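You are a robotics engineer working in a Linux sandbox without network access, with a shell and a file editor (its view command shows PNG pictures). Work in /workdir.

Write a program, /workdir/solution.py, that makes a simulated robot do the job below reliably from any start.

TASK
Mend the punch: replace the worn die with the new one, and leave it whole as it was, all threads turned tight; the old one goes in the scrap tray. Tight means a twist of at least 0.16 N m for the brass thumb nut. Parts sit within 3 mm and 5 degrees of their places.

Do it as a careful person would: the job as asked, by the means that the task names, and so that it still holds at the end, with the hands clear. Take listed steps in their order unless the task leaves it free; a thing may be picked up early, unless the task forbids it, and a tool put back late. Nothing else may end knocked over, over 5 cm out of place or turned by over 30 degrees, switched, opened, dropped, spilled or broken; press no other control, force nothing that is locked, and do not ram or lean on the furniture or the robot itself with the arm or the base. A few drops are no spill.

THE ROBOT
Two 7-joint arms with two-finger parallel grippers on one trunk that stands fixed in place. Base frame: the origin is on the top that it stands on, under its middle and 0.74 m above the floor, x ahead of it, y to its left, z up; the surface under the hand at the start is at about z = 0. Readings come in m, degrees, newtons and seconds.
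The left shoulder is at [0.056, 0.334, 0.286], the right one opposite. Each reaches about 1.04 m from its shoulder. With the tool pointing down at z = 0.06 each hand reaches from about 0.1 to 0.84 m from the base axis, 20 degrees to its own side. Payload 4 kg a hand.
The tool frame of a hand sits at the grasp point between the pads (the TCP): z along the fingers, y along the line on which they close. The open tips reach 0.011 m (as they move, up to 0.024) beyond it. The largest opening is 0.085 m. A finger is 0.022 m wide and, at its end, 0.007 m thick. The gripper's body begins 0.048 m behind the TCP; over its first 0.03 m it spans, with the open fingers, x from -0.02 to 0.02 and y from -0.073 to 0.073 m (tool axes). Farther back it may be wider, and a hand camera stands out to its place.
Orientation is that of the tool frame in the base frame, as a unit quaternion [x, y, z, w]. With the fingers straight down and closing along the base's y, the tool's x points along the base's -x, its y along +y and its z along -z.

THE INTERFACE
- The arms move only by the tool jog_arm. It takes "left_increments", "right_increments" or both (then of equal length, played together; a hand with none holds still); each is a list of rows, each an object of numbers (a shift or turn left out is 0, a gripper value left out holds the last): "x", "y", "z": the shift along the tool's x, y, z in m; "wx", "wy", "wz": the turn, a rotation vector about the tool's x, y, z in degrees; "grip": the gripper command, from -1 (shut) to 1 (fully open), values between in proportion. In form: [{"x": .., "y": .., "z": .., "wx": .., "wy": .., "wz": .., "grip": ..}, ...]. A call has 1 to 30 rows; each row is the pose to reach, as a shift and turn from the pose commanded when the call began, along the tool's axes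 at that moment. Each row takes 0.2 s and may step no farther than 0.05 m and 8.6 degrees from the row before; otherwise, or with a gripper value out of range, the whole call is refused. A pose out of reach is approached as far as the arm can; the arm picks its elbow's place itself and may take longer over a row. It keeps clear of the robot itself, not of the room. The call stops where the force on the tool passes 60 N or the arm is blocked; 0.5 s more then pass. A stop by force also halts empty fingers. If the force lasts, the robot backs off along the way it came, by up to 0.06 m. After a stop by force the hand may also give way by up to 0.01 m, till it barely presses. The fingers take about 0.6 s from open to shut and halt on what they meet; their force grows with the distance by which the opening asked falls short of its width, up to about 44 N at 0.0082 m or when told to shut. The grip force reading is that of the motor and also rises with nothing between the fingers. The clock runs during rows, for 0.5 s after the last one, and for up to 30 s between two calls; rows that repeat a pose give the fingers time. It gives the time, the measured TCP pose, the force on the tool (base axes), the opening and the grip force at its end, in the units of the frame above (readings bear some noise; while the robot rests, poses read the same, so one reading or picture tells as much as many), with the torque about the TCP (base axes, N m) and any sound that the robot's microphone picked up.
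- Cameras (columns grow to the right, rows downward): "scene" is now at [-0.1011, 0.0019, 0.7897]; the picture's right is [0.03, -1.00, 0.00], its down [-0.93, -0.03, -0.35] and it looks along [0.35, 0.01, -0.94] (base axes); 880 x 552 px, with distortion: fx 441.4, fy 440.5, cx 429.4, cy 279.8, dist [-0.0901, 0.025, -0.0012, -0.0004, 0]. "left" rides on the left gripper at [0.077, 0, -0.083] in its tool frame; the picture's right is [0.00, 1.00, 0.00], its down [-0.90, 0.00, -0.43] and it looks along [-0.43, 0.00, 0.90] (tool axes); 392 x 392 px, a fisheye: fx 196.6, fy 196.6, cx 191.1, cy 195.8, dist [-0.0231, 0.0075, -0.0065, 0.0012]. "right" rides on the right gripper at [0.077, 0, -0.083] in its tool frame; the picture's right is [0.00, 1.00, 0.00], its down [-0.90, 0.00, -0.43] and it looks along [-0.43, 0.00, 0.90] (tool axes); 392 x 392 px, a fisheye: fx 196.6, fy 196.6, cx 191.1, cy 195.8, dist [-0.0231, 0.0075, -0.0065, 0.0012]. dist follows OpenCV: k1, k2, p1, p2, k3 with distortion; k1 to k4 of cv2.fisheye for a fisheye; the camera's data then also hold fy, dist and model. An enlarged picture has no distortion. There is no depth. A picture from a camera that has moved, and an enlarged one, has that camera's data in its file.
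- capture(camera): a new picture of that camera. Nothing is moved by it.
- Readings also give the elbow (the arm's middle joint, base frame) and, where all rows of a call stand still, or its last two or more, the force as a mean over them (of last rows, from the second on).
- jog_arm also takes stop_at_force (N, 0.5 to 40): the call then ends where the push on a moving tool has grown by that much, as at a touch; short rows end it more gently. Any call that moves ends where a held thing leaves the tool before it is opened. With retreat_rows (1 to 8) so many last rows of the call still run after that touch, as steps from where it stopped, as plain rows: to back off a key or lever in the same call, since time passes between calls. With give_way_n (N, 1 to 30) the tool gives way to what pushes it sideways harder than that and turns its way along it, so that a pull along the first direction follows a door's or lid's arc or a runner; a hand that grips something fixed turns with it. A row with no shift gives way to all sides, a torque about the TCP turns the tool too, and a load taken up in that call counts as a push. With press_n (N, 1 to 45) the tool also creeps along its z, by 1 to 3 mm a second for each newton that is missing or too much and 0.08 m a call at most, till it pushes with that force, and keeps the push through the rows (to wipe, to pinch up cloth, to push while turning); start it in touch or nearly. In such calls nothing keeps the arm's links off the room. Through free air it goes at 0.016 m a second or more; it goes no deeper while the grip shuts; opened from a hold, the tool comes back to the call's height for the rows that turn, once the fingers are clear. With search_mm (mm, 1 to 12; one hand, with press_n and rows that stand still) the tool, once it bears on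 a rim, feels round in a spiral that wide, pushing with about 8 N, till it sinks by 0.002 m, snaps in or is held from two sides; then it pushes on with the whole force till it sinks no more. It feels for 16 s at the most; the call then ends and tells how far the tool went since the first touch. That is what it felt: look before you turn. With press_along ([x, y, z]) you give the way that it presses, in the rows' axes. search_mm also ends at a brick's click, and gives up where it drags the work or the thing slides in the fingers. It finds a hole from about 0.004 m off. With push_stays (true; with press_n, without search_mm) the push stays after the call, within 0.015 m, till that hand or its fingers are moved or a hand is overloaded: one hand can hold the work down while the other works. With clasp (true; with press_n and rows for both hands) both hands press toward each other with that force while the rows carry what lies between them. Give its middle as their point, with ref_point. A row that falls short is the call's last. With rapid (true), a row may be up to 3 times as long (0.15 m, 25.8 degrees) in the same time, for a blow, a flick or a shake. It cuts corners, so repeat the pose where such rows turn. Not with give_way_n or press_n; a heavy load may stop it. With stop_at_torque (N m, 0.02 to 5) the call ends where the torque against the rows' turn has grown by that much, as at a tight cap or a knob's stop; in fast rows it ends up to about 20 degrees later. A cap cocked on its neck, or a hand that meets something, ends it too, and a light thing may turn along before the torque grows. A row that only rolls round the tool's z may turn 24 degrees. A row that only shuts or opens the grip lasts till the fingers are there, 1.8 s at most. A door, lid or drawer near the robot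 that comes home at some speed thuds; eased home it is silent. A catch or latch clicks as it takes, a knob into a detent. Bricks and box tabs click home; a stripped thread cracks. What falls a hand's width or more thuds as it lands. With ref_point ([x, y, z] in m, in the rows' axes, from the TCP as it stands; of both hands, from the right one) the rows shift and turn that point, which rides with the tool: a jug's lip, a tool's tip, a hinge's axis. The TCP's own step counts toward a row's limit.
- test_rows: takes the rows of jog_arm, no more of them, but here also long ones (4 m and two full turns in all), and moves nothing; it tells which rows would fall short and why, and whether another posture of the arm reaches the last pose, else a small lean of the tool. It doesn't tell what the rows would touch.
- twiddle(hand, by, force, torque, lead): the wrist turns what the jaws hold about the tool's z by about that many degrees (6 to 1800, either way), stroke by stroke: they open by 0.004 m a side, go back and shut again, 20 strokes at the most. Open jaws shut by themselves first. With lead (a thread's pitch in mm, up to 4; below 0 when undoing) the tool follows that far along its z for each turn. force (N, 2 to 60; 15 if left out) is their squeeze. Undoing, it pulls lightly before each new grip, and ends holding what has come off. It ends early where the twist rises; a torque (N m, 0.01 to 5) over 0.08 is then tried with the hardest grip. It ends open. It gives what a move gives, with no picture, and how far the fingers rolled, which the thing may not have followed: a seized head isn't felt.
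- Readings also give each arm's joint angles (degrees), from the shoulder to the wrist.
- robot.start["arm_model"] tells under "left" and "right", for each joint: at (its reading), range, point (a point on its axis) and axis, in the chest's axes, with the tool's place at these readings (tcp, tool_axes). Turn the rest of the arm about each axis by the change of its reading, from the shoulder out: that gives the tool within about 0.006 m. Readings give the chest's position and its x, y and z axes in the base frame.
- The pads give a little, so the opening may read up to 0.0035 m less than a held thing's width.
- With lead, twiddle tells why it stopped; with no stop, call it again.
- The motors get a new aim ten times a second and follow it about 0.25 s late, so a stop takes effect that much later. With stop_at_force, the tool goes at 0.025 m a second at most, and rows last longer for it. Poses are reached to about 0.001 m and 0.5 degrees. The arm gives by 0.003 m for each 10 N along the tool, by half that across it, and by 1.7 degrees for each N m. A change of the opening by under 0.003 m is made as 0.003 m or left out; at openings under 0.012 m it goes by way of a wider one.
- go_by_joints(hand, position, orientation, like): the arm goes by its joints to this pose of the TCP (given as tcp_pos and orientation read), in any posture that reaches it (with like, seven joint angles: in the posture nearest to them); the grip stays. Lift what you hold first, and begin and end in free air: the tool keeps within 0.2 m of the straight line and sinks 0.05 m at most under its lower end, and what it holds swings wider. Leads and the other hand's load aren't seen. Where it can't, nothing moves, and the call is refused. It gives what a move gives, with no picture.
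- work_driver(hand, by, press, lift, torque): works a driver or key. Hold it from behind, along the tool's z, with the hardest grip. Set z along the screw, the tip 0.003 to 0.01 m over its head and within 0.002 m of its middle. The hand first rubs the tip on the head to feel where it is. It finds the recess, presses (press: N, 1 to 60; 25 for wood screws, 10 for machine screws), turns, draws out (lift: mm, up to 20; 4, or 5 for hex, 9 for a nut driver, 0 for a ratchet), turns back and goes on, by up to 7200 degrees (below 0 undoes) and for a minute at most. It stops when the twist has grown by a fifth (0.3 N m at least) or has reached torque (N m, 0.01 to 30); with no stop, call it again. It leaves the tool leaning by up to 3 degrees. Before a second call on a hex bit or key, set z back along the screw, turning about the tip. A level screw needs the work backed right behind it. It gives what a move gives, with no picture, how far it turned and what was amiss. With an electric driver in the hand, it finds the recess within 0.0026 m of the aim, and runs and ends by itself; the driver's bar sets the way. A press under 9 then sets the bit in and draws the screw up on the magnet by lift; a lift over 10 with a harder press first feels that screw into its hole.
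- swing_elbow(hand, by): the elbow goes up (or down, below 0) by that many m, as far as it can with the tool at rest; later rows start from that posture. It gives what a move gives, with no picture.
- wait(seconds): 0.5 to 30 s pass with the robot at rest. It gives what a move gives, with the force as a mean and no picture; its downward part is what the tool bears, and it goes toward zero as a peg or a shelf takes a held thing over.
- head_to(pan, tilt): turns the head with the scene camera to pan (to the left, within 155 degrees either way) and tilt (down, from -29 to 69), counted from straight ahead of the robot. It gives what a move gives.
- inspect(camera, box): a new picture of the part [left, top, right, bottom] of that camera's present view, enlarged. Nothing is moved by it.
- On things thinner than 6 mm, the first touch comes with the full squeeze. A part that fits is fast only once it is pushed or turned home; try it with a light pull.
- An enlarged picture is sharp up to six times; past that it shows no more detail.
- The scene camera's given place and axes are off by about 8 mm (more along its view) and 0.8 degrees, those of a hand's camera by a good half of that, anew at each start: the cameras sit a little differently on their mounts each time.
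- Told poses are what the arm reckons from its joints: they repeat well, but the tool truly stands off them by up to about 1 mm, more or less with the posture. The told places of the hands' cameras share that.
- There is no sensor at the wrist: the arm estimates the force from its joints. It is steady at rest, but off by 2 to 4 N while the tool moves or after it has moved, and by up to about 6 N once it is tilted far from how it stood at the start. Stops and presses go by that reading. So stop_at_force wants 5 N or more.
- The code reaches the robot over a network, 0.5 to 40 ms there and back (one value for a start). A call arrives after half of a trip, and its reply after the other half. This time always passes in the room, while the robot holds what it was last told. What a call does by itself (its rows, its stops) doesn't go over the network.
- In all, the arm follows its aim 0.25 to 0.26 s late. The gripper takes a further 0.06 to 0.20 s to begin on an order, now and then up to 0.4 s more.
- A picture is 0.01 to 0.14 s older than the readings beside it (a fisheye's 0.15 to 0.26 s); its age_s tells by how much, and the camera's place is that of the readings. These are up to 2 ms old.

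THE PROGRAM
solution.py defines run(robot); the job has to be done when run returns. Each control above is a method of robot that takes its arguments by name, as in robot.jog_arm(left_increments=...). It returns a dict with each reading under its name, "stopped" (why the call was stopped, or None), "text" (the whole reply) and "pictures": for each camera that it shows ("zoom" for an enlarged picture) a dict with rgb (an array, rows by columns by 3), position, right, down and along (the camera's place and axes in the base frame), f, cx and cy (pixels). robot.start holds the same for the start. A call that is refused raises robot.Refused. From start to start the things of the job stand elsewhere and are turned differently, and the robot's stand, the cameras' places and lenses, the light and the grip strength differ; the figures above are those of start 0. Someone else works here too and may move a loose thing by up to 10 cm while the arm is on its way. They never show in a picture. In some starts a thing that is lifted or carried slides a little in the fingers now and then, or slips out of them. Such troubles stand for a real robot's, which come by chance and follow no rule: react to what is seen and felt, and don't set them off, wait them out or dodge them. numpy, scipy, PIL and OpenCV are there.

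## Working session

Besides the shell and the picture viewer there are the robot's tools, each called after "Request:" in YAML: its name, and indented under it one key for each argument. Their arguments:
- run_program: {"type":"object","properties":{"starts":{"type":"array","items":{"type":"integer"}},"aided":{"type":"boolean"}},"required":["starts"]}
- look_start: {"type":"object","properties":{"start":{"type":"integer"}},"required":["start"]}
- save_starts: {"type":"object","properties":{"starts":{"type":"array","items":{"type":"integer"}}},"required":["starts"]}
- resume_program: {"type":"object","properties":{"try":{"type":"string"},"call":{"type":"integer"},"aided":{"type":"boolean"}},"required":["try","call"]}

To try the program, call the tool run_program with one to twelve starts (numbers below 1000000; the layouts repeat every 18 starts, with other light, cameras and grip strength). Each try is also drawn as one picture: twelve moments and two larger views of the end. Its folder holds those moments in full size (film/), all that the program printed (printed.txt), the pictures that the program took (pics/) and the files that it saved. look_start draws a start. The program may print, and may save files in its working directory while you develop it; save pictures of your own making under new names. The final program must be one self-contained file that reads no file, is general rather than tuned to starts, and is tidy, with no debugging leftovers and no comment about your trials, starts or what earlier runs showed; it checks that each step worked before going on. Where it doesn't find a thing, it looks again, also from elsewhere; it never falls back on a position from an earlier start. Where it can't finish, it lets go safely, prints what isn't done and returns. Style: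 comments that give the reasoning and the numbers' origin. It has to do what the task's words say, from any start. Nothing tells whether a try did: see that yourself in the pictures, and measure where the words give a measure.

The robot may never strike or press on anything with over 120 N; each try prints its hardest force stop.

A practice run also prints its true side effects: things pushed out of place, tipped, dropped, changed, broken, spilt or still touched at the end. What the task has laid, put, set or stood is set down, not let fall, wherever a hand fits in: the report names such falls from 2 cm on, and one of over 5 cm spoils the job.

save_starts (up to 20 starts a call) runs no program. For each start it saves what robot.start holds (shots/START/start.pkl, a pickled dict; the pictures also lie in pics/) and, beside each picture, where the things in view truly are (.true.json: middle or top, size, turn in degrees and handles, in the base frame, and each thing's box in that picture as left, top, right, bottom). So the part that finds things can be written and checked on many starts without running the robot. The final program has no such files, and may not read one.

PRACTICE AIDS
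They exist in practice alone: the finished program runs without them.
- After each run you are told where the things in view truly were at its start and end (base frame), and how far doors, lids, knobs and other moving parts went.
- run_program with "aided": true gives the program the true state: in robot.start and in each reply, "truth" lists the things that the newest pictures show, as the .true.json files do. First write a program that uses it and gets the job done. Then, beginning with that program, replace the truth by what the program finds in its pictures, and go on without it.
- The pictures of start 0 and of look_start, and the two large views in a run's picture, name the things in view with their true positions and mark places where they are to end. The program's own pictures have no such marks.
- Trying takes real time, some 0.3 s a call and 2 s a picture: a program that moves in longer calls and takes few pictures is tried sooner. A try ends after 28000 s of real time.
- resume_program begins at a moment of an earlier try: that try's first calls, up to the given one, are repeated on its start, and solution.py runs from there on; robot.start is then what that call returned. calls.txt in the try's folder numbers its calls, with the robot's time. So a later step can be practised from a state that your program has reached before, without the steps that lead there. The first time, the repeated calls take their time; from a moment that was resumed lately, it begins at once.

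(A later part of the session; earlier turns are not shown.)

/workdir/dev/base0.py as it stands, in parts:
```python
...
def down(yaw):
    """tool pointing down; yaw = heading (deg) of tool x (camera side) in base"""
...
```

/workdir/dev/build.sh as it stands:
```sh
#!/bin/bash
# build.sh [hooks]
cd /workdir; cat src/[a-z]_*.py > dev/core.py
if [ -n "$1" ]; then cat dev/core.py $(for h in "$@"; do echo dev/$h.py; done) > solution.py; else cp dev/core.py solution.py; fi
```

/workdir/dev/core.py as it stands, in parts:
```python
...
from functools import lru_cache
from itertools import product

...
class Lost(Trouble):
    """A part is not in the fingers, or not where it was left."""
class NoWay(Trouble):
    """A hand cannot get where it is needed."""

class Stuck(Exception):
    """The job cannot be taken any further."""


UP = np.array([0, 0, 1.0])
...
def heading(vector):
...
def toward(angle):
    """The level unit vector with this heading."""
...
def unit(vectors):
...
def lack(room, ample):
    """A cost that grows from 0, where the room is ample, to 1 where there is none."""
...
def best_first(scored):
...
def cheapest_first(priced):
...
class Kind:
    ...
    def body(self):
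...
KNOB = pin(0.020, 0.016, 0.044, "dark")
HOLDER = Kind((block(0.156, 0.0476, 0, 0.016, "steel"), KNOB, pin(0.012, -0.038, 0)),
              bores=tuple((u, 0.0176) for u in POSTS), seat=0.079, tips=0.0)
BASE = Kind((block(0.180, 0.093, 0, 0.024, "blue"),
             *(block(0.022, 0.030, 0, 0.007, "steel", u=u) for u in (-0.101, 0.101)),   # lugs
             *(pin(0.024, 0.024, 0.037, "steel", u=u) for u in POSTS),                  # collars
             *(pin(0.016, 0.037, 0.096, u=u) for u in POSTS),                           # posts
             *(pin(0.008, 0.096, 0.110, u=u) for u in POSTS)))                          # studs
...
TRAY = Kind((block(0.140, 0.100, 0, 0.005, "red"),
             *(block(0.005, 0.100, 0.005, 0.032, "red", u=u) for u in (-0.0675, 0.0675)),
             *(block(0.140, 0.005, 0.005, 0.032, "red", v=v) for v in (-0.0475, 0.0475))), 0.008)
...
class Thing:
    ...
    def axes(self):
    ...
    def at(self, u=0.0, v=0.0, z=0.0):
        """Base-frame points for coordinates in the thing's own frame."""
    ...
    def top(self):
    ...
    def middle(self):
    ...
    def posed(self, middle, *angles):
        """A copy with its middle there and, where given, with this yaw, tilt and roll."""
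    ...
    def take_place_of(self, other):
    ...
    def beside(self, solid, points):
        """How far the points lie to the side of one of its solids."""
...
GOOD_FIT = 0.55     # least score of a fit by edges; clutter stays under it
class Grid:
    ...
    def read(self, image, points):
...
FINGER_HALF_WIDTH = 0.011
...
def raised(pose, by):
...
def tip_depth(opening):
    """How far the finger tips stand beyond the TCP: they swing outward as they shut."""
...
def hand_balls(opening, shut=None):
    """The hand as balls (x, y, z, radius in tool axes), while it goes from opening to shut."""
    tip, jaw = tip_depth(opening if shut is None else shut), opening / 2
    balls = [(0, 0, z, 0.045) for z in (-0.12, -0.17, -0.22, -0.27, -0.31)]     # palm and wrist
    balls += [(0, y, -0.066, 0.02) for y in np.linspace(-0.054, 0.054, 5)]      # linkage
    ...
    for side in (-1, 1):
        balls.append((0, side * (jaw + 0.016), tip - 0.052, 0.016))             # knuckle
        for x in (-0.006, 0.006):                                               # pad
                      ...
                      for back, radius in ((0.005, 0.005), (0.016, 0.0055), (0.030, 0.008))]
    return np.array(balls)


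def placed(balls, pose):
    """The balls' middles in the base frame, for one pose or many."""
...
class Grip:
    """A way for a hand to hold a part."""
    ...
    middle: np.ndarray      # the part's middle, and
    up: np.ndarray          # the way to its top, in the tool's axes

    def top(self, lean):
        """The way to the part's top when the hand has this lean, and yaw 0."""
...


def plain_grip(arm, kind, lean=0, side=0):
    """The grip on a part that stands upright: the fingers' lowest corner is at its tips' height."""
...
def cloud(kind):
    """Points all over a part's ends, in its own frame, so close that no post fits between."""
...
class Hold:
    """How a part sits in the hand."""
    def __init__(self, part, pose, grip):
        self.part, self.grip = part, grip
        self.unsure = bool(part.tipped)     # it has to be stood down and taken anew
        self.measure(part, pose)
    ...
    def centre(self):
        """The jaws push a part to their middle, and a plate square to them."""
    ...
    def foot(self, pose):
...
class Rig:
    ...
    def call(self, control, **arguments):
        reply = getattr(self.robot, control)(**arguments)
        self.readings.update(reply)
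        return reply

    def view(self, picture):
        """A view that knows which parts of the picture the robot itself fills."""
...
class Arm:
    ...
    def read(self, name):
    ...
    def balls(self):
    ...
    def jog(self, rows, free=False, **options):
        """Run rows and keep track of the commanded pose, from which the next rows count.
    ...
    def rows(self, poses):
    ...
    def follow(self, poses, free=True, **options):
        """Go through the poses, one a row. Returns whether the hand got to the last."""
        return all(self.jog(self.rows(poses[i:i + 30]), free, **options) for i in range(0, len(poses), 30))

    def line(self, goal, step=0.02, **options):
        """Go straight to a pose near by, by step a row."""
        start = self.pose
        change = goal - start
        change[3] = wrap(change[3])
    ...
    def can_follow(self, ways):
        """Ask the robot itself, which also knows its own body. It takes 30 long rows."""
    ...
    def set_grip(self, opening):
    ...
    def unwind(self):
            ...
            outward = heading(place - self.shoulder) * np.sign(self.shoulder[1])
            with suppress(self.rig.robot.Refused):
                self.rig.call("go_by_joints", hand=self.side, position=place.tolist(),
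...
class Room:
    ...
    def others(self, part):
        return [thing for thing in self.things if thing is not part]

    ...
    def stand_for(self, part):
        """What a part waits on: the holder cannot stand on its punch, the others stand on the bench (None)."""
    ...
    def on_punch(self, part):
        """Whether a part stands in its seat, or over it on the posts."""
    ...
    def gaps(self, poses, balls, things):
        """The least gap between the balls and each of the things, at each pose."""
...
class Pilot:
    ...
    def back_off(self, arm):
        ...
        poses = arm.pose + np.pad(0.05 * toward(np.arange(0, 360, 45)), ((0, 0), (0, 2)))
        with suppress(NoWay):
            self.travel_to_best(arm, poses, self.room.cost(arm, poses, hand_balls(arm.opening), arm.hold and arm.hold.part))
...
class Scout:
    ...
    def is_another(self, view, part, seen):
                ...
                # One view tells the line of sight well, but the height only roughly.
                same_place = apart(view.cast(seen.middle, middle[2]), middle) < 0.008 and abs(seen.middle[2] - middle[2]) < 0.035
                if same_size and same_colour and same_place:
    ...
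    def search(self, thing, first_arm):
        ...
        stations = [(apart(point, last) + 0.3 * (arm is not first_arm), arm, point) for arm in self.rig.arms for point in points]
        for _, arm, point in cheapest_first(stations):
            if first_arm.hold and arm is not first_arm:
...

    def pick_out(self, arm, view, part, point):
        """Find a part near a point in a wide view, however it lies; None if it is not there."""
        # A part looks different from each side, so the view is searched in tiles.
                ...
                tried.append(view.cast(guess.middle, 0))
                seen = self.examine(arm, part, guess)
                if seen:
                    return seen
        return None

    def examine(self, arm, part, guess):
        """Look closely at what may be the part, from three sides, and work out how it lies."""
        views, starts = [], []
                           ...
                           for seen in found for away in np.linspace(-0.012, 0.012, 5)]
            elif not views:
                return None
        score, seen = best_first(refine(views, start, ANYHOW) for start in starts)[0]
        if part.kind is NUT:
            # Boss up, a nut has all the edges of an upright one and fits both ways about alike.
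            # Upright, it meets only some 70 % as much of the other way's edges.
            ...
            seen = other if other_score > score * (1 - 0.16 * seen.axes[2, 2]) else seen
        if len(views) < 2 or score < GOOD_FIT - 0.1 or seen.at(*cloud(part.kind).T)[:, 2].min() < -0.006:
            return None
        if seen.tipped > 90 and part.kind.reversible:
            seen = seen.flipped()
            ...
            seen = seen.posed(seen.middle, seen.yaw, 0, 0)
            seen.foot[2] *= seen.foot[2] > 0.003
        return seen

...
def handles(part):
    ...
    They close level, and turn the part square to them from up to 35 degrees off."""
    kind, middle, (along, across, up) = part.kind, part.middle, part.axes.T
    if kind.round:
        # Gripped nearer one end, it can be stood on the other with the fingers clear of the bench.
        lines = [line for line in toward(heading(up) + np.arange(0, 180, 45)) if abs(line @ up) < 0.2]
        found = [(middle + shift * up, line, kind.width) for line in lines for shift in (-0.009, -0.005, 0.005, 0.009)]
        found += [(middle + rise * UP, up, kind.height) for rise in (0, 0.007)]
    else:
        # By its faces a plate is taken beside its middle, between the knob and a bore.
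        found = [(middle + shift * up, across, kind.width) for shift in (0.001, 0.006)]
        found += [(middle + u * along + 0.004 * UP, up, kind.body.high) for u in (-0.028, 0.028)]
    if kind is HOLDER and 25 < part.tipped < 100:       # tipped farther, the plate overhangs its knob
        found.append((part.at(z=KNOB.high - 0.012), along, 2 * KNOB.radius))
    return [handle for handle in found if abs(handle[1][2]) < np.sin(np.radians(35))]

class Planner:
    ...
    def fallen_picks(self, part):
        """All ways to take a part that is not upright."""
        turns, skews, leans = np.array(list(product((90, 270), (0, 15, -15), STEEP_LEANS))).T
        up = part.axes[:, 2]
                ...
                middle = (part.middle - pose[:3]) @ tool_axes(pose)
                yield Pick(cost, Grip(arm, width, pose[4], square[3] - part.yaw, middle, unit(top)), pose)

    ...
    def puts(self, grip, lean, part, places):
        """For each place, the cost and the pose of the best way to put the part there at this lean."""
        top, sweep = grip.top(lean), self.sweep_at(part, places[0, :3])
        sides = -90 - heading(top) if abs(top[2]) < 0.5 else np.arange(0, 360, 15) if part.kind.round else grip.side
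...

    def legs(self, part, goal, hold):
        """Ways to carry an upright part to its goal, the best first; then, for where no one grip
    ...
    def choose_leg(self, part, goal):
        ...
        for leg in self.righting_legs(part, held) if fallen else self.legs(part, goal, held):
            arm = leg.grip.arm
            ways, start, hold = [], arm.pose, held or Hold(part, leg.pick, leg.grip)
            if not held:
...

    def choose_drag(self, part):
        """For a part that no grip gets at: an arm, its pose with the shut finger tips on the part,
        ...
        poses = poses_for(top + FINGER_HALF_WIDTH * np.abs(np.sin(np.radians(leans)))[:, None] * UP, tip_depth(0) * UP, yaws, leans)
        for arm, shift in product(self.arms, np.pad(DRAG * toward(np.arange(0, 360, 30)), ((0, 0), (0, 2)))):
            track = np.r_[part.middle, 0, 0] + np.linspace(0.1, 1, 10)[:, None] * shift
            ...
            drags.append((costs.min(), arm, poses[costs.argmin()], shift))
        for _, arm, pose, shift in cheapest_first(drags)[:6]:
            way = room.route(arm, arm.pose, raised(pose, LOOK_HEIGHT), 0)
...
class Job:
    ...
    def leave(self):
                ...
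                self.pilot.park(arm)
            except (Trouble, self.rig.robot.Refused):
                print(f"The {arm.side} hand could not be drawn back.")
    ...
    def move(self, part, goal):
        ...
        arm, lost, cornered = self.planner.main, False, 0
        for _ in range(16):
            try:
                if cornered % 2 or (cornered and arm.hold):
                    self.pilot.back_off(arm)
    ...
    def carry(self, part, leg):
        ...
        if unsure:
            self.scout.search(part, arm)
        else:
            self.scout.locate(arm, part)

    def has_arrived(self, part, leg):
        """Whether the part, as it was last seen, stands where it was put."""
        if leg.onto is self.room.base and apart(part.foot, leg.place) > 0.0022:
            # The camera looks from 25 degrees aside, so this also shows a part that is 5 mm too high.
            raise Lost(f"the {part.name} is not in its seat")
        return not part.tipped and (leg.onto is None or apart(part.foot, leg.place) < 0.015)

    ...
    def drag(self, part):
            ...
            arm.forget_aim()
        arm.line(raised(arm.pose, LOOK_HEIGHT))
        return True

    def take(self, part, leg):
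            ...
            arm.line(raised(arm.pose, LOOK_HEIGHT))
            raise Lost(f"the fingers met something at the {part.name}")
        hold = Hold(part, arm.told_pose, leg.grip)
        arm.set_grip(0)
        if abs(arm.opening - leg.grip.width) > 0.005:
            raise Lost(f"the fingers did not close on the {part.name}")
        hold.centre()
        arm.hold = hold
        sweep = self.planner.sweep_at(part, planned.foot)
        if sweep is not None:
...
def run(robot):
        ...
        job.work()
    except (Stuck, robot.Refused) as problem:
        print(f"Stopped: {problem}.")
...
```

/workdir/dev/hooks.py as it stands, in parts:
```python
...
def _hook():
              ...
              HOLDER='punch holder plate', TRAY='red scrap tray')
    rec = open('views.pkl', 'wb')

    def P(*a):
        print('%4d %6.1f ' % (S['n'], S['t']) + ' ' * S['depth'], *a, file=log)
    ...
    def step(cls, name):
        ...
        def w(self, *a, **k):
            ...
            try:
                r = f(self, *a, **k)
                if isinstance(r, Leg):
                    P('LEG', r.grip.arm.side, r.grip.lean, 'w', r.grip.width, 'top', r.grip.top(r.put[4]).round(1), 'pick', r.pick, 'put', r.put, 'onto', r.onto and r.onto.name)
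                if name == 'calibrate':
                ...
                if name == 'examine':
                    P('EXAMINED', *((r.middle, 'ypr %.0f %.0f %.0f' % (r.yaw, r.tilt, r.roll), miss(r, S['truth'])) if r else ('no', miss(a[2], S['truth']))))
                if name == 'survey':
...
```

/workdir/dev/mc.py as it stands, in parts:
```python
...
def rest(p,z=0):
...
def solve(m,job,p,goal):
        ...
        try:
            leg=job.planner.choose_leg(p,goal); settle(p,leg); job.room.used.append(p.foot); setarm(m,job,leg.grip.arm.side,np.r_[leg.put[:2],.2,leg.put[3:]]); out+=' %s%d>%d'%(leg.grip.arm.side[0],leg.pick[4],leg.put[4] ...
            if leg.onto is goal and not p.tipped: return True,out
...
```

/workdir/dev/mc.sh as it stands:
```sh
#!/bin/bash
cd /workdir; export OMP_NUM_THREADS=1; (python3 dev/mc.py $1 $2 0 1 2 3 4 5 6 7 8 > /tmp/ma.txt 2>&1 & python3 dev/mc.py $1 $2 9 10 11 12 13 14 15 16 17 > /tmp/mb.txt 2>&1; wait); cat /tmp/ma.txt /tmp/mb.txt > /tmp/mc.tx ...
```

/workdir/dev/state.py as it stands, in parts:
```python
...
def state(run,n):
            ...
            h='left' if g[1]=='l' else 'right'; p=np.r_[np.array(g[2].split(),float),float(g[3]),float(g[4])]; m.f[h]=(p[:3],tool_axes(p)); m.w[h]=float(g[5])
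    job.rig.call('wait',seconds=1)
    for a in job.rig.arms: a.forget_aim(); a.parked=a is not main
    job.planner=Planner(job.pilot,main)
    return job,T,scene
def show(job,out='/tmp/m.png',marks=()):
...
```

View /tmp/m.png

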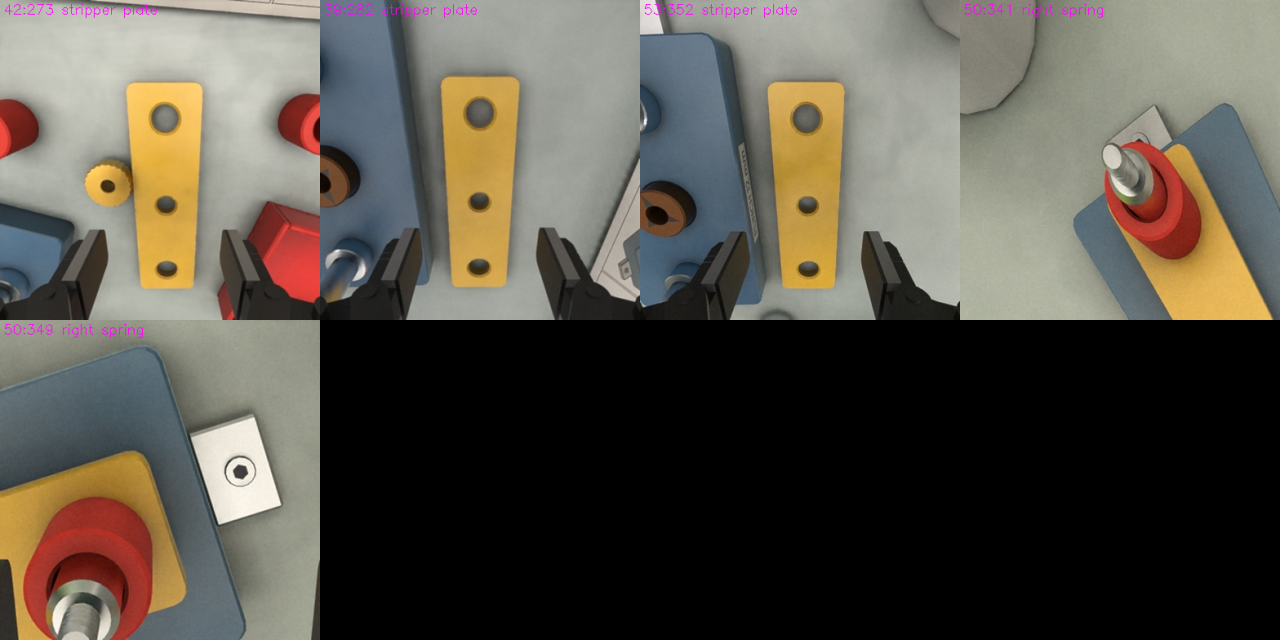

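```bash
cd /workdir; export OMP_NUM_THREADS=1; python3 - <<'E'
import sys,re; sys.path.insert(0,'dev')
from views import *
for run,n in ((39,284),(53,354)):
    L=open(f'runs/019_start{run}/log.txt').read().split('\n')
    R={a:(b,c) for a,b,c in eval(next(l for l in L if ' ROOM ' in l).split('ROOM')[1])}
    base=Thing('',BASE,np.array(R['punch'][0]),R['punch'][1])
    l=next(l for l in L if l.startswith('%4d'%n) and ' . ' in l)
    g=re.search(r'\. \w+ ([lr]) .* p \[(.*?)\] y(\S+) l(\S+) w(\S+)',l); p=np.r_[np.array(g[2].split(),float),float(g[3]),float(g[4])]; w=float(g[5])
    pts=np.array([(x,s*w/2,tip_depth(w),0) for x in(-.011,0,.011) for s in (-1,1)])
    print(p,w,base.beside(BASE.body,placed(pts,p)),placed(pts,p)[0,2])
st=pickle.load(open('shots/3/start.pkl','rb'))
print(st.keys())
E
cat shots/3/pics/000_scene.true.json | python3 -c "
import json,sys
d=json.load(sys.stdin)
for t in (d if isinstance(d,list) else d['things']): print({k:v for k,v in t.items() if k!='box'})" | cut -c1-220
```

```text
[ 0.2526 -0.0601  0.0369 77.9    -0.    ] 0.0603 [0.01   0.0703 0.0104 0.0707 0.0108 0.0711] 0.017996
[  0.1226  -0.1699   0.0367 -76.8     -0.1   ] 0.0599 [0.0101 0.07   0.0104 0.0703 0.0107 0.0706] 0.017699227581134153
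dict_keys(['stopped', 'text', 'time_s', 'left_tcp_pos', 'left_orientation', 'left_force', 'left_torque', 'left_gripper_width', 'left_gripper_force', 'left_joint angles', 'left_elbow', 'right_tcp_pos', 'right_orientation', 'right_force', 'right_torque', 'right_gripper_width', 'right_gripper_force', 'right_joint angles', 'right_elbow', 'chest position', 'chest axes', 'head pan, tilt', 'pictures', 'arm_model'])
{'name': 'new die', 'centre': [0.004, -0.149, 0.01], 'size': [0.032, 0.032, 0.02], 'yaw': -6.0, 'tilt': 0, 'foot_top_z': [0.0, 0.02]}
{'name': 'yellow stripper plate', 'centre': [0.172, -0.016, 0.042], 'size': [0.156, 0.044, 0.01], 'yaw': -100.0, 'tilt': 0, 'foot_top_z': [0.037, 0.047]}
{'name': 'red urethane spring', 'centre': [0.182, 0.041, 0.063], 'size': [0.03, 0.03, 0.032], 'yaw': -100.0, 'tilt': 0, 'foot_top_z': [0.047, 0.079]}
{'name': 'red urethane spring', 'centre': [0.162, -0.073, 0.063], 'size': [0.03, 0.03, 0.032], 'yaw': -100.0, 'tilt': 0, 'foot_top_z': [0.047, 0.079]}
{'name': 'punch holder plate', 'centre': [0.172, -0.016, 0.082], 'size': [0.156, 0.048, 0.082], 'yaw': -100.0, 'tilt': 0, 'foot_top_z': [0.041, 0.123]}
{'name': 'brass thumb nut', 'centre': [0.182, 0.041, 0.104], 'size': [0.03, 0.03, 0.017], 'yaw': -100.0, 'tilt': 0, 'foot_top_z': [0.096, 0.113]}
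{'name': 'brass thumb nut', 'centre': [0.162, -0.073, 0.104], 'size': [0.03, 0.03, 0.017], 'yaw': -100.0, 'tilt': 0, 'foot_top_z': [0.096, 0.113]}
{'name': 'scrap tray', 'top': [0.18, -0.312, 0.005], 'size': [0.13, 0.09], 'yaw': -100.0}
{'name': 'leaflet', 'centre': [0.42, -0.169, 0.133], 'size': [0.42, 0.193, 0.265], 'yaw': -110.0, 'tilt': 0, 'foot_top_z': [0.0, 0.265]}
{'name': 'ear defenders', 'centre': [0.391, -0.604, 0.041], 'size': [0.126, 0.191, 0.082], 'yaw': -90.0, 'tilt': 0, 'foot_top_z': [0.0, 0.082], 'handles': [[0.481, -0.605, 0.017]]}
{'name': 'red scrap tray', 'centre': [0.18, -0.312, 0.016], 'size': [0.14, 0.1, 0.032], 'yaw': -100.0, 'tilt': 0, 'foot_top_z': [0.0, 0.032]}
```

```bash
cd /workdir; cp -r src /tmp/src_v3; python3 - <<'E'
import sys; sys.path.insert(0,'dev')
from patch import *
# --- things
sub('a_things','''class Stuck(Exception):''','''class Missed(Lost, NoWay):
    """The fingers did not get hold of a part, and may have moved it."""


class Stuck(Exception):''')
# --- arm
sub('c_arm','''    tip, jaw = tip_depth(opening if shut is None else shut), opening / 2
''','''    shut = shut or opening
    tip = tip_depth(shut)
    # A finger is 7 mm thick at its tip, and twice that from 6 mm up. Nothing may lie in the tips' way.
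    finger = [(gap, 0.005, 0.005) for gap in np.r_[np.arange(shut, opening - 0.005, 0.025), opening]]
    finger += [(opening, 0.013, 0.0075), (opening, 0.030, 0.009)]
''')
between('c_arm','''        balls.append((0, side * (jaw + 0.016)''','''    return np.array(balls)''','''        balls.append((0, side * (opening / 2 + 0.016), tip - 0.052, 0.016))     # knuckle
        balls += [(edge * (FINGER_HALF_WIDTH - radius), side * (gap / 2 + radius - 0.0015), tip - back, radius)
                  for edge, (gap, back, radius) in product((-1, 1), finger)]
''')
sub('c_arm','''    up: np.ndarray          # the way to its top, in the tool's axes
''','''    up: np.ndarray          # the way to its top, in the tool's axes
    makeshift: bool = False
''')
sub('c_arm','self.unsure = bool(part.tipped)     # it','self.unsure = grip.makeshift    # it')
sub('c_arm','''        reply = getattr(self.robot, control)(**arguments)
        self.readings''','''        try:
            reply = getattr(self.robot, control)(**arguments)
        except self.robot.Refused as refusal:
            raise NoWay(f"{control} was refused: {refusal}") from refusal
        self.readings''')
sub('c_arm','with suppress(self.rig.robot.Refused):','with suppress(NoWay):')
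sub('c_arm','''        """Go through the poses, one a row. Returns whether the hand got to the last."""
''','''        """Go through the poses, one a row. Returns whether the hand got to the last."""
        # A stop may have left the hand leaning sideways, by more than the first row can make up.
        square = self.rows([self.pose])[0]
        off = np.linalg.norm(list(square.values()))
        if off > 1.5:
            self.jog([{key: t * value for key, value in square.items()} for t in np.linspace(0, 1, int(off / 7) + 2)[1:].tolist()])
''')
# --- room
sub('d_room','return [thing for thing in self.things if thing is not part]','return [thing for thing in self.things if not (part and thing.name == part.name)]')
# --- scout
between('e_scout','''        for _, arm, point in cheapest_first(stations):''','''    def pick_out''','''        # Clutter can score up to 0.6, and so can a part that is half hidden:
        # a poorer fit is only taken once more views have shown no better one.
        found, wanted = [], GOOD_FIT + 0.11
        for _, arm, point in cheapest_first(stations):
            if first_arm.hold and arm is not first_arm:
                continue
            self.set_up(arm, thing)
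            try:
                view = self.overview(arm, point)
            except NoWay:
                continue
            if thing.kind.bores:
                found += self.pick_out(arm, view, thing, point, wanted)
            elif self.spot(view, seen := replace(thing, foot=point), 0.25):
                found.append((1.0, seen))
            for score, seen in best_first(found)[:1]:
                if score > wanted:
                    return thing.take_place_of(seen)
            wanted = max(wanted - 0.02, GOOD_FIT - 0.05)
        raise Stuck(f"the {thing.name} was not found")

''')
sub('e_scout','''    def pick_out(self, arm, view, part, point):
        """Find a part near a point in a wide view, however it lies; None if it is not there."""''','''    def pick_out(self, arm, view, part, point, wanted):
        """Search a wide view for a part that lies anyhow near a point. Yields (score, part) till one is good enough."""''')
sub('e_scout','''                seen = self.examine(arm, part, guess)
                if seen:
                    return seen
        return None
''','''                score, seen = self.examine(arm, part, guess)
                yield score, seen
                if score > wanted:
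                    return
''')
sub('e_scout','''from three sides, and work out how it lies."""''','''from three sides. Returns a score, and how it lies."""''')
sub('e_scout','''            elif not views:
                return None
''','''            elif not views:
                break
        if len(views) < 2:
            return 0.0, guess
''')
sub('e_scout','''        if len(views) < 2 or score < GOOD_FIT - 0.1 or seen.at(*cloud(part.kind).T)[:, 2].min() < -0.006:
            return None
''','''        under_bench = seen.at(*cloud(part.kind).T)[:, 2].min() < -0.006
        if under_bench or sum(self.is_another(view, part, seen) for view in views) > 1:
            return 0.0, seen
''')
sub('e_scout','''            seen.foot[2] *= seen.foot[2] > 0.003
        return seen''','''            seen.foot[2] *= seen.foot[2] > 0.003
        return score, seen''')
sub('e_scout','middle) < 0.008 and abs(seen','middle) < 0.011 and abs(seen')
# --- plan
between('f_plan','''    kind, middle, (along, across, up) = part.kind''','''    return [handle for handle''','''    kind, middle, (along, across, up) = part.kind, part.middle, part.axes.T
    round_about = [line for line in toward(heading(up) + np.arange(0, 180, 22.5)) if abs(line @ up) < 0.2]
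    if kind.round:
        # Gripped nearer one end, it can be stood on the other with the fingers clear of the bench.
        found = [(middle + shift * up, line, kind.width) for line in round_about for shift in (-0.009, -0.005, 0.005, 0.009)]
        found += [(middle + rise * UP, up, kind.height) for rise in (0, 0.007)]
    else:
        # Beside its middle a plate is taken between the knob and a bore.
        found = [(middle + u * along + shift * up, across, kind.width) for u in (-0.028, 0, 0.028) for shift in (0.001, 0.006)]
        found += [(middle + u * along + 0.004 * UP, up, kind.body.high) for u in (-0.028, 0.028)]
    if kind is HOLDER and part.tipped < 100:        # tipped farther, the plate overhangs its knob
        found += [(part.at(z=KNOB.high - 0.012), line, 2 * KNOB.radius) for line in round_about]
''')
sub('f_plan','''        """All ways to take a part that is not upright."""
        turns, skews, leans = np.array(list(product((90, 270), (0, 15, -15), STEEP_LEANS))).T''','''        """All ways to take a part anyhow, for one that is not upright or is hemmed in."""
        turns, skews, leans = np.array(list(product((90, 270), (0, 15, -15) if part.tipped else (0,), STEEP_LEANS))).T''')
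sub('f_plan','middle, unit(top)), pose)','middle, unit(top), True), pose)')
between('f_plan','''    def legs(self''','''    def choose_drag''','''    def plain_grips(self, part, at_punch):
        """Only the main arm knows the punch well enough. It works there upright;
        the holder alone may need a lean, to reach as far as its rest."""
        arms = [self.main] if at_punch else self.arms
        leans = (0,) if at_punch and part.kind is not HOLDER else LEANS
        return [plain_grip(arm, part.kind, lean, side)
                for arm, lean, side in product(arms, leans, (0,) if part.kind.round else (0, 180))]

    def onward(self, part, stops, goal):
        """For each of the stops, the cost of carrying the part from there straight to its goal."""
        grips, places = self.plain_grips(part, goal is self.room.base), self.places_on(goal, part)
        best = cheapest_first((self.puts(grip, grip.lean, part, places)[0].min(), grip) for grip in grips)
        best = best if part.kind is HOLDER else best[:3]        # its few places each need a lean of their own
        return np.min([cost + self.puts(grip, grip.lean, part, stops)[0] for cost, grip in best], 0, initial=np.inf)

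    def legs(self, part, goal, hold):
        """Ways to carry an upright part to its goal, the best first; then, for where no one grip
        does at both ends, ways to a place from which another grip does."""
        room = self.room
        picks = [Pick(0, hold.grip, None)] if hold else cheapest_first(
            self.plain_pick(grip, part) for grip in self.plain_grips(part, room.on_punch(part)))
        pairs, places = [(pick, pick.grip.lean) for pick in picks], self.places_on(goal, part)
        if goal is None:
            yield from self.best_legs(part, pairs[:3], None, places)
            return
        tipping = 24 if goal is room.tray else 0        # scrap may be set down on its edge, and settles
        direct = [(pick._replace(cost=pick.cost + abs(end.lean - lean) / 10), end.lean)
                  for (pick, lean), end in product(pairs, self.plain_grips(part, goal is room.base))
                  if end.arm is pick.grip.arm and end.side == pick.grip.side and abs(end.lean - lean) <= tipping]
        yield from self.best_legs(part, direct, goal, places)
        stops = self.places_on(room.stand_for(part), part)
        stops[:, 4] += self.onward(part, stops, goal)
        yield from self.best_legs(part, pairs[:8], room.stand_for(part), stops)

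    def righting_legs(self, part, hold):
        """Ways to stand a fallen part up: the hand leans one way as it takes it, and the other way
        as it puts it down. Then, for where that needs more room or more than a quarter turn,
        ways to lay it on its side in the open."""
        kind, stand = part.kind, self.room.stand_for(part)
        picks = [Pick(0, hold.grip, None)] if hold else list(self.fallen_picks(part))
        places = self.places_on(stand, part)
        if kind is HOLDER:      # turned the wrong way on its rest, it needs one more move by its knob
            places[:, 4] += np.minimum(self.onward(part, places, self.room.base), 60)
        # A round part topples from 37 degrees on when it stands, a nut on its rim from 20.
        standing = self.landings(picks, (0, 180 * kind.reversible), 20 if kind.round else 3)
        yield from self.best_legs(part, standing, stand, places)
        # A plate that is held by its sides would come to stand on its end.
        picks = [pick for pick in picks if kind.round or pick.grip.width < kind.width]
        yield from self.best_legs(part, self.landings(picks, 90, 10 if kind.round else 3), None, self.places_to_lie(part))

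    def choose_leg(self, part, goal, cornered):
        """The first way that the robot finds in reach from end to end. Where there was none
        before, an upright part may also be fetched into the open like a fallen one."""
        room, held = self.room, next((arm.hold for arm in self.arms if arm.hold), None)
        if held.unsure if held else part.tipped:
            legs = self.righting_legs(part, held)
        elif cornered and not held and not room.on_punch(part):
            legs = chain(self.legs(part, goal, None), self.righting_legs(part, None))
        else:
            legs = self.legs(part, goal, held)
        for leg in legs:
            arm = leg.grip.arm
            ways, start, hold = [], arm.pose, held or Hold(part, leg.pick, leg.grip)
            if not held:
                ways = [room.route(arm, start, raised(leg.pick, LOOK_HEIGHT), part.kind.width + CLEARANCE), [leg.pick]]
                start = room.clear_of(leg.pick, hold)
            ways += [room.route(arm, start, room.clear_of(leg.put, hold), leg.grip.width, hold), [leg.put]]
            if all(way is not None for way in ways):
                self.pilot.make_room_for(arm)
                if arm.can_follow(ways):
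                    return leg
        raise NoWay(f"there is no way to carry the {part.name}")

''')
sub('f_plan','''        top, sweep = grip.top(lean), self.sweep_at(part, places[0, :3])''','''        top, sweep = grip.top(lean), self.sweep_at(part, places[:1, :3].sum(0))''')
between('f_plan','''        for arm, shift in product(self.arms, np.pad(DRAG''','''        for _, arm, pose, shift in cheapest''','''        for shift in np.pad(DRAG * toward(np.arange(0, 360, 30)), ((0, 0), (0, 2))):
            # Best is a track that is clear, and ends where the part is easy to take.
            track = np.r_[part.middle, 0, 0] + np.linspace(0.1, 1, 10)[:, None] * shift
            cost = 60 * lack(room.gaps(track, girth, room.others(part)), 0.03).sum(1).mean() + 30 * room.edge_cost(track[-1])
            cost += min([70] + [pick.cost for pick in self.fallen_picks(part.posed(track[-1, :3]))])
            for arm in self.arms:
                costs = sum(room.cost(arm, ends, hand_balls(0), part, LOOK_HEIGHT) for ends in (poses, poses + shift))
                costs += cost + (leans / 7) ** 2
                drags.append((costs.min(), arm, poses[costs.argmin()], shift))
''')
sub('a_things','from itertools import product','from itertools import chain, product')
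# --- job
sub('g_job','except (Trouble, self.rig.robot.Refused):','except Trouble:')
sub('g_job','except (Stuck, robot.Refused) as problem:','except Stuck as problem:')
between('g_job','''                if cornered % 2 or''','''                arm = leg.grip.arm
                self.carry''','''                # Where the hand did not get at the part, it starts afresh; every other time it makes room.
                hemmed_in = cornered > 0 and cornered % 2 == 0 and not arm.hold
                if cornered and not hemmed_in:
                    self.pilot.back_off(arm)
                if lost:
                    self.find_again(arm, part)
                    lost = False
                if hemmed_in and goal is self.room.tray and goal.beside(TRAY.body, part.middle) < -0.01:
                    return      # it has fallen in, and lies where no hand fits
                if hemmed_in:
                    self.drag(part)
                leg = self.planner.choose_leg(part, goal, cornered)
''')
sub('g_job','''        self.scout.search(part, arm)

    def drag(self, part):
        """Draw a loose part that is hemmed in out under the finger tips. Returns whether it was touched."""
        if self.room.on_punch(part) or (part.kind is HOLDER and not part.tipped):
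            return False
''','''        self.scout.search(part, arm)
        for other in self.room.seats:       # it may have knocked its neighbours aside
            if other is not part and other.middle[2] < 0.02 and part.beside(part.kind.body, other.middle) < 0.03:
                self.scout.search(other, arm)

    def drag(self, part):
        """Draw a loose part that is hemmed in out under the finger tips."""
        if self.room.on_punch(part) or (part.kind is HOLDER and not part.tipped):
            return
''')
sub('g_job','''        arm.line(raised(arm.pose, LOOK_HEIGHT))
        return True
''','''        arm.line(raised(arm.pose, LOOK_HEIGHT))
        raise Lost(f"the {part.name} had to be drawn aside")
''')
sub('g_job','''            raise Lost(f"the fingers met something at the {part.name}")''','''            raise Missed(f"the fingers met something at the {part.name}")''')
sub('g_job','''        hold = Hold(part, arm.told_pose, leg.grip)
        arm.set_grip(0)
        if abs(arm.opening - leg.grip.width) > 0.005:
            raise Lost(f"the fingers did not close on the {part.name}")
        hold.centre()
        arm.hold = hold
''','''        hold = arm.hold = Hold(part, arm.told_pose, leg.grip)
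        arm.set_grip(0)
        if not -0.005 < arm.opening - leg.grip.width < 0.003:     # any wider, and something else is between them
            self.let_go(arm)
            raise Missed(f"the fingers did not close on the {part.name} alone")
        hold.centre()
''')
# dev
sub('dev/hooks.py',"""P('EXAMINED', *((r.middle, 'ypr %.0f %.0f %.0f' % (r.yaw, r.tilt, r.roll), miss(r, S['truth'])) if r else ('no', miss(a[2], S['truth']))))""",
"""sc, q = r; P('EXAMINED', *((q.middle, 'ypr %.0f %.0f %.0f' % (q.yaw, q.tilt, q.roll), 's%.2f' % sc, miss(q, S['truth'])) if sc > .5 else ('no %.2f' % sc, miss(a[2], S['truth']))))""")
sub('dev/hooks.py',"""            try:
                r = f(self, *a, **k)
                if isinstance(r, Leg):""","""            if name == 'choose_leg':
                pickle.dump((S['n'], {t.name: (t.foot, t.yaw, t.tilt, t.roll) for t in self.room.things}), rooms); rooms.flush()
            try:
                r = f(self, *a, **k)
                if isinstance(r, Leg):""")
sub('dev/hooks.py',"    rec = open('views.pkl', 'wb')\n","    rec = open('views.pkl', 'wb')\n    rooms = open('rooms.pkl', 'wb')\n")
sub('dev/state.py',"""    job.rig.call('wait',seconds=1)
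""","""    import os
    if os.path.exists(f'/workdir/runs/{run}/rooms.pkl'):
        f=open(f'/workdir/runs/{run}/rooms.pkl','rb')
        with suppress(EOFError):
            while True:
                k,D=pickle.load(f)
                if k<=n:
                    for nm in T: T[nm].take_place_of(Thing('',None,*D[nm]))
    job.rig.call('wait',seconds=1)
""")
sub('dev/state.py',"""    job.planner=Planner(job.pilot,main)
""","""    keep={p:replace(p) for p in room.seats}
    for p in room.seats: p.take_place_of(room.seats[p])
    job.planner=Planner(job.pilot,main)
    for p in room.seats: p.take_place_of(keep[p])
""")
sub('dev/mc.py','choose_leg(p,goal)','choose_leg(p,goal,1)')
E
cat dev/mock.py; cat dev/all.sh dev/mc.sh
```

```text
"""kinematic stand-in for logic tests"""
import sys,pickle,time,io,contextlib
sys.path.insert(0,'/workdir/dev')
import core
from core import *
from layouts import layout
np.set_printoptions(precision=3,suppress=True,linewidth=200)
COL=dict(brass=(230,190,100),red=(190,50,45),steel=(235,235,240),amber=(170,120,50),dark=(50,50,55),blue=(70,90,115),wood=(200,160,120))
class Mock:
    class Refused(Exception): pass
    def __init__(s,n):
        s.start=st=pickle.load(open(f'/workdir/shots/{n}/start.pkl','rb')); l=layout(n); s.t=0; s.pics=0; s.calls=0
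        s.f={h:(np.array(st[h+'_tcp_pos']),Rotation.from_quat(st[h+'_orientation']).as_matrix()) for h in('left','right')}; s.f0=dict(s.f)
        s.w={'left':.085,'right':.085}; s.held={}; s.force=0; s.lag=0
        s.base=Thing('base',BASE,np.r_[l['c'],0],l['yaw'])
        s.parts=[Thing(nm,k,s.base.at(u,0,k.seat),l['yaw']) for nm,k,u in STACK]+[Thing('new die',NEW_DIE,np.r_[l['die'],0])]
        tr=Thing('tray',TRAY,np.r_[l['tray']['centre'][:2],0],l['tray']['yaw']) if l['tray'] else Thing('tray',TRAY,s.base.at(.29,.06),l['yaw'])
        if n%18==13: tr=Thing('tray',TRAY,s.base.at(.15,.045),l['yaw']-42)
        s.tray=tr; s.rest=Thing('rest',REST,np.r_[l['rest'],0],l['yaw'])
        s.turn={p:0 for p in s.parts if p.kind is NUT}
    def reply(s,**k):
        r={'stopped':None,'text':'','time_s':s.t}; s.calls+=1
        for h,(p,R) in s.f.items():
            sh=np.array([.06,.33 if h=='left' else -.33,.2858]); l=p-WRIST*R[:,2]-sh; d=np.linalg.norm(l); a=(UPPER_ARM**2-FOREARM**2+d*d)/2/d
            up=np.cross(np.cross(l,(0,0,1)),l); up/=np.linalg.norm(up)
            r.update({h+'_tcp_pos':p-s.lag*UP*(h in s.held),h+'_orientation':Rotation.from_matrix(R).as_quat(),h+'_gripper_width':s.w[h],h+'_force':[0,0,s.force],h+'_elbow':sh+l*a/d+up*np.sqrt(max(UPPER_ARM**2-a*a,1e-6))})
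        r.update(k); return r
    def support(s,p):
        if min(apart(p.foot,s.base.at(u)) for u in (0,*POSTS))<0.002: return p.kind.seat+(0.0075 if p.kind is NUT and p not in s.turn else 0)
        if apart(p.foot,s.rest.foot)<0.02: return REST.height
        if s.tray.beside(TRAY.body,p.foot)<-0.02: return .005
        return .024 if s.base.beside(BASE.body,p.foot)<0 else 0
    def jog_arm(s,**k):
        h='left' if 'left_increments' in k else 'right'; rows=k[h+'_increments']; p0,R0=s.f[h]; s.t+=.5; s.lag=0
        assert 1<=len(rows)<=30
        last=np.zeros(6)
        for r in rows:
            v=np.array([r.get(c,0) for c in('x','y','z','wx','wy','wz')],float); d=v-last; last=v; s.t+=.2
            assert np.linalg.norm(d[:3])<=.05 and np.linalg.norm(d[3:])<=(24 if not d[3:5].any() else 8.6),d
            p,R=s.f[h]=(p0+R0@v[:3],R0@Rotation.from_rotvec(v[3:],degrees=True).as_matrix()); pose=pose_of(p,R)
            if h in s.held:
                H=s.held[h]; q=H.part
                if q in s.turn:
                    s.turn[q]-=d[5]
                    if s.turn[q]<0: s.turn[q]=0; return s.reply(stopped='torque')
                    q.foot=np.r_[q.foot[:2],NUT.seat+s.turn[q]/360*PITCH]
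                    if s.turn[q]>2150 and H.foot(pose)[2]>q.foot[2]+.002: del s.turn[q]
                    else: s.lag=H.foot(pose)[2]-q.foot[2] if s.turn[q]>2000 else 0
                else:
                    q.foot,q.yaw=H.foot(pose),pose[3]+H.yaw; under=s.support(q)-q.foot[2]
                    if under>0.0005:
                        q.foot[2]+=under; s.f[h]=(p+(0,0,under),R)
                        if q.kind is NUT and q.foot[2]>.09: s.turn[q]=2160
                        return s.reply(stopped='force')
            if 'grip' in r:
                s.w[h]=(r['grip']+1)/2*.085; s.t+=.6
                if r['grip']>-1: s.held.pop(h,None)
                else:
                    for q in s.parts:
                        if np.linalg.norm(q.at(z=q.kind.tips+.008)-p-.017*R[:,2])<.008: s.held[h]=Hold(q,pose,None); s.w[h]=q.kind.width
        return s.reply()
    def test_rows(s,**k):
        assert len(list(k.values())[0])<=30
        return {'text':'every row is in reach'}
    def wait(s,seconds): s.t+=seconds; return s.reply()
    def head_to(s,**k): return s.reply()
    def swing_elbow(s,**k): return s.reply()
    go_by_joints=swing_elbow
    def twiddle(s,**k): s.held.pop(k['hand'],None); s.t+=11; return s.reply(stopped='the twist at the wrist rose to the torque asked for')
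    def inspect(s,camera,box): return s.capture(camera,box)
    def capture(s,camera,box=None):
        c=dict(s.start['pictures'][camera]); s.pics+=1
        if camera=='scene': return s.reply(pictures={'scene':c})
        (p,R),(p0,R0)=s.f[camera],s.f0[camera]; M=R@R0.T
        c['position']=p+M@(c['position']-p0)
        for a in('right','down','along'): c[a]=M@c[a]
        if box:
            lo,hi=np.tan((np.reshape(box,(2,2))-(c['cx'],c['cy']))/c['f']); f=392/(hi-lo).max()
            c.update(f=f,fy=f,model=None,cx=196-f*(lo+hi)[0]/2,cy=196-f*(lo+hi)[1]/2)
        v=View(c,()); im=np.full((392,392,3),170,np.uint8)
        def fill(P,col):
            if ((P-v.eye)@v.axes[:,2]).min()>0.01: cv2.fillConvexPoly(im,cv2.convexHull(np.rint(v.pixels(P)*16).astype(np.int32)),col,cv2.LINE_8,4)
        dense=lambda P:np.linspace(P,np.roll(P,1,0),6).reshape(-1,3)
        for t,so in sorted(((t,so) for t in s.parts+[s.base,s.tray,s.rest] for so in t.kind.solids),key=lambda x:x[0].foot[2]+(x[1].high if x[1].colour else x[1].low)):
            col=np.array(COL.get(so.colour,(200,200,200)),float)
            fill(np.vstack([dense(t.outline(so,z)) for z in(so.low,so.high)]),tuple(col*.7)); fill(dense(t.outline(so,so.high)),tuple(col))
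            if so is t.kind.body:
                for u,d in t.kind.bores: fill(t.outline(pin(d,0,0,u=u),so.high),(40,40,40))
        c['rgb']=im
        return s.reply(pictures={'zoom' if box else camera:c})
if __name__=='__main__':
    cl=Planner.choose_leg
    def choose(self,part,goal):
        leg=cl(self,part,goal); b=self.room.base; o=leg.place[:3]-b.foot; last=leg.onto is goal
        if goal is not b or not last: print('  %s %s%d(%.2f,%.2f)%s'%(part.name.split()[-1][:3] if 'plate' not in part.name else part.name[:3],leg.grip.arm.side[0],leg.grip.lean,o@toward(b.yaw),o@toward(b.yaw+90),'' if last else '*')+('' if abs(leg.put[4]-leg.grip.lean)<1 else '>%d'%leg.put[4]),end='')
        return leg
    Planner.choose_leg=choose
    for n in map(int,sys.argv[1:]):
        m=Mock(n); t=time.time(); print(n,end='')
        try: run(m)
        except Trouble as e: print('TROUBLE',e)
        print(' | sim %.0f calls %d pics %d cpu %.0f'%(m.t,m.calls,m.pics,time.time()-t),flush=True)
#!/bin/bash
cd /workdir; export OMP_NUM_THREADS=1; (python3 dev/mock.py 0 1 2 3 4 5 6 7 8 > /tmp/a.txt 2>&1 & python3 dev/mock.py 9 10 11 12 13 14 15 16 17 > /tmp/b.txt 2>&1; wait); cat /tmp/a.txt /tmp/b.txt | uniq -c | cut -c7-400
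#!/bin/bash
cd /workdir; export OMP_NUM_THREADS=1; (python3 dev/mc.py $1 $2 0 1 2 3 4 5 6 7 8 > /tmp/ma.txt 2>&1 & python3 dev/mc.py $1 $2 9 10 11 12 13 14 15 16 17 > /tmp/mb.txt 2>&1; wait); cat /tmp/ma.txt /tmp/mb.txt > /tmp/mc.txt; grep -c OK /tmp/mc.txt; grep -v ^OK /tmp/mc.txt | tr -d "'()" | cut -c1-170
```

```bash
cd /workdir; python3 - <<'E'
import sys; sys.path.insert(0,'dev')
from patch import *
sub('f_plan','''        top, sweep = grip.top(lean), self.sweep_at(part, places[:1, :3].sum(0))''','''        top, sweep = grip.top(lean), self.sweep_at(part, places[0, :3]) if len(places) == 1 else None''')
sub('g_job','for _ in range(16):','for _ in range(20):')
sub('dev/mock.py','def choose(self,part,goal):\n        leg=cl(self,part,goal)','def choose(self,part,goal,c):\n        leg=cl(self,part,goal,c)')
sub('dev/mock.py','Hold(q,pose,None)','Hold(q,pose,Grip(*[None]*6))')
E
dev/build.sh hooks stage; time dev/all.sh
```

```text
1 0  nut r0(0.26,0.19)  nut r0(-0.14,0.08)  hol r10(-0.27,0.08)  spr r0(0.16,0.03)  spr r0(0.35,0.21)  str r0(0.30,0.30)  die r0(0.29,0.06)>-10  die r-17(0.42,0.17)* | sim 789 calls 379 pics 50 cpu 27
1 1  nut r0(0.01,0.12)  nut r0(-0.11,0.11)  hol r0(-0.27,0.08)  spr r0(0.24,0.19)  spr r0(-0.18,-0.03)  str r0(0.33,0.25)  die r0(0.29,0.07)>-17  die r-17(0.14,0.10)* | sim 772 calls 377 pics 50 cpu 28
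1 2  nut r0(0.15,0.07)  nut r0(-0.16,0.04)  hol r10(-0.27,0.08)  spr r0(0.35,0.21)  spr r0(-0.22,0.20)  str r0(-0.07,-0.11)  die r0(0.29,0.06)>-17 | sim 755 calls 365 pics 48 cpu 25
1 3  nut r0(-0.13,0.12)  nut r0(-0.18,-0.02)  hol r0(-0.27,0.08)  spr r0(-0.04,0.11)  spr r0(-0.21,0.19)  str r0(-0.31,0.21)  die r0(0.27,0.05)>-24  die r-17(0.06,0.11)* | sim 776 calls 378 pics 50 cpu 27
1 4  nut r0(0.12,0.12)  nut r0(-0.13,0.10)  hol r10(-0.27,0.09)  spr r0(0.19,0.19)  spr r0(0.28,0.19)  str r0(0.39,0.20)  die r0(0.29,0.06)>-10 | sim 752 calls 363 pics 48 cpu 28
1 5  nut l0(0.10,0.13)  nut l0(-0.12,0.11)  hol l0(-0.27,0.09)  spr l0(-0.04,0.13)  spr l0(-0.17,-0.02)  str l0(-0.29,0.28)  die l0(0.26,0.06)>24 | sim 732 calls 360 pics 48 cpu 26
1 6  nut r0(0.14,0.11)  nut r0(-0.17,0.00)  hol r10(-0.27,0.08)  spr r0(0.06,0.11)  spr r0(0.22,0.17)  str r0(0.36,0.26)  die r0(0.29,0.06)>-17 | sim 754 calls 363 pics 48 cpu 27
1 7  nut r0(0.14,0.09)  nut r0(-0.07,0.13)  hol r-10(-0.27,0.09)  spr r0(0.36,0.18)  spr r0(-0.14,0.14)  str r0(0.48,0.12)  die r0(0.29,0.05)>-10 | sim 771 calls 368 pics 48 cpu 26
1 8  nut r0(0.16,0.13)  nut r0(-0.13,0.09)  hol r10(-0.27,0.08)  spr r0(0.29,0.20)  spr r0(0.01,0.12)  str r0(0.39,0.19)  die r0(0.29,0.06)>-10 | sim 752 calls 365 pics 48 cpu 27
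1 9  nut r0(0.06,0.13)  nut r0(-0.07,0.12)  hol r10(-0.27,0.08)  spr r0(0.28,0.20)  spr r0(-0.14,0.13)  str r0(0.46,0.14)  die r0(0.29,0.06) | sim 757 calls 365 pics 48 cpu 27
1 10  nut r0(0.16,0.06)  nut r0(-0.13,0.09)  hol r17(-0.27,0.09)  spr r0(0.45,0.13)  spr r0(0.37,0.20)  str r0(0.53,0.07)  die r0(0.29,0.06)the tray is not where it was; trying again
1   die r0(0.29,0.06) | sim 778 calls 370 pics 49 cpu 26
1 11  nut r0(0.15,0.07)  nut r0(-0.18,-0.01)  hol r10(-0.27,0.08)  spr r0(0.38,0.18)  spr r0(-0.14,0.12)  str r0(-0.03,0.11)  die r0(0.29,0.06)>-10 | sim 745 calls 363 pics 48 cpu 26
1 12  nut r0(0.06,0.13)  nut r0(-0.19,-0.02)  hol r10(-0.27,0.08)  spr r0(0.14,0.09)  spr r0(-0.04,0.15)  str r0(0.22,0.21)  die r0(0.29,0.05)>-17 | sim 757 calls 366 pics 48 cpu 27
1 13  nut r0(0.26,0.14)  nut r0(-0.13,0.11)  hol r10(-0.27,0.08)  spr r0(-0.01,0.12)  spr r0(0.33,0.20)  str r0(0.26,0.27)  die r0(0.17,0.04)the tray is not where it was; trying again
1   die r0(0.15,0.05)  die r-24(0.41,0.16)* | sim 774 calls 380 pics 51 cpu 28
1 14  nut r0(-0.13,0.12)  nut r0(-0.04,0.11)  hol r10(-0.27,0.09)  spr r0(0.37,0.20)  spr r0(0.03,0.12)  str r0(0.47,0.13)  die r0(0.29,0.06) | sim 782 calls 381 pics 48 cpu 27
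1 15  nut l0(-0.18,-0.02)  nut l0(-0.29,0.21)  hol l0(-0.27,0.08)  spr l0(-0.38,0.17)  spr l0(-0.14,0.07)  str l0(-0.14,-0.10)  die l0(-0.36,0.26)*  die r-10(0.28,-0.10)  die l17(-0.28,0.30)* | sim 855 calls 427 pics 62 cpu 31
1 16  nut r0(0.09,0.13)  nut r0(-0.15,0.06)  hol r17(-0.27,0.08)  spr r0(0.20,0.18)  spr r0(-0.00,0.11)  str r0(0.29,0.23)  die r0(0.29,0.06) | sim 751 calls 363 pics 48 cpu 27
1 17  nut l0(0.15,0.12)  nut l0(-0.15,0.05)  hol l0(-0.27,0.08)  spr l0(0.07,0.10)  spr l0(-0.20,-0.01)  str l0(-0.03,-0.13)  die l0(0.23,-0.00)>10 | sim 733 calls 362 pics 48 cpu 26
real	4m5.177s
user	7m58.391s
sys	0m2.817s
```

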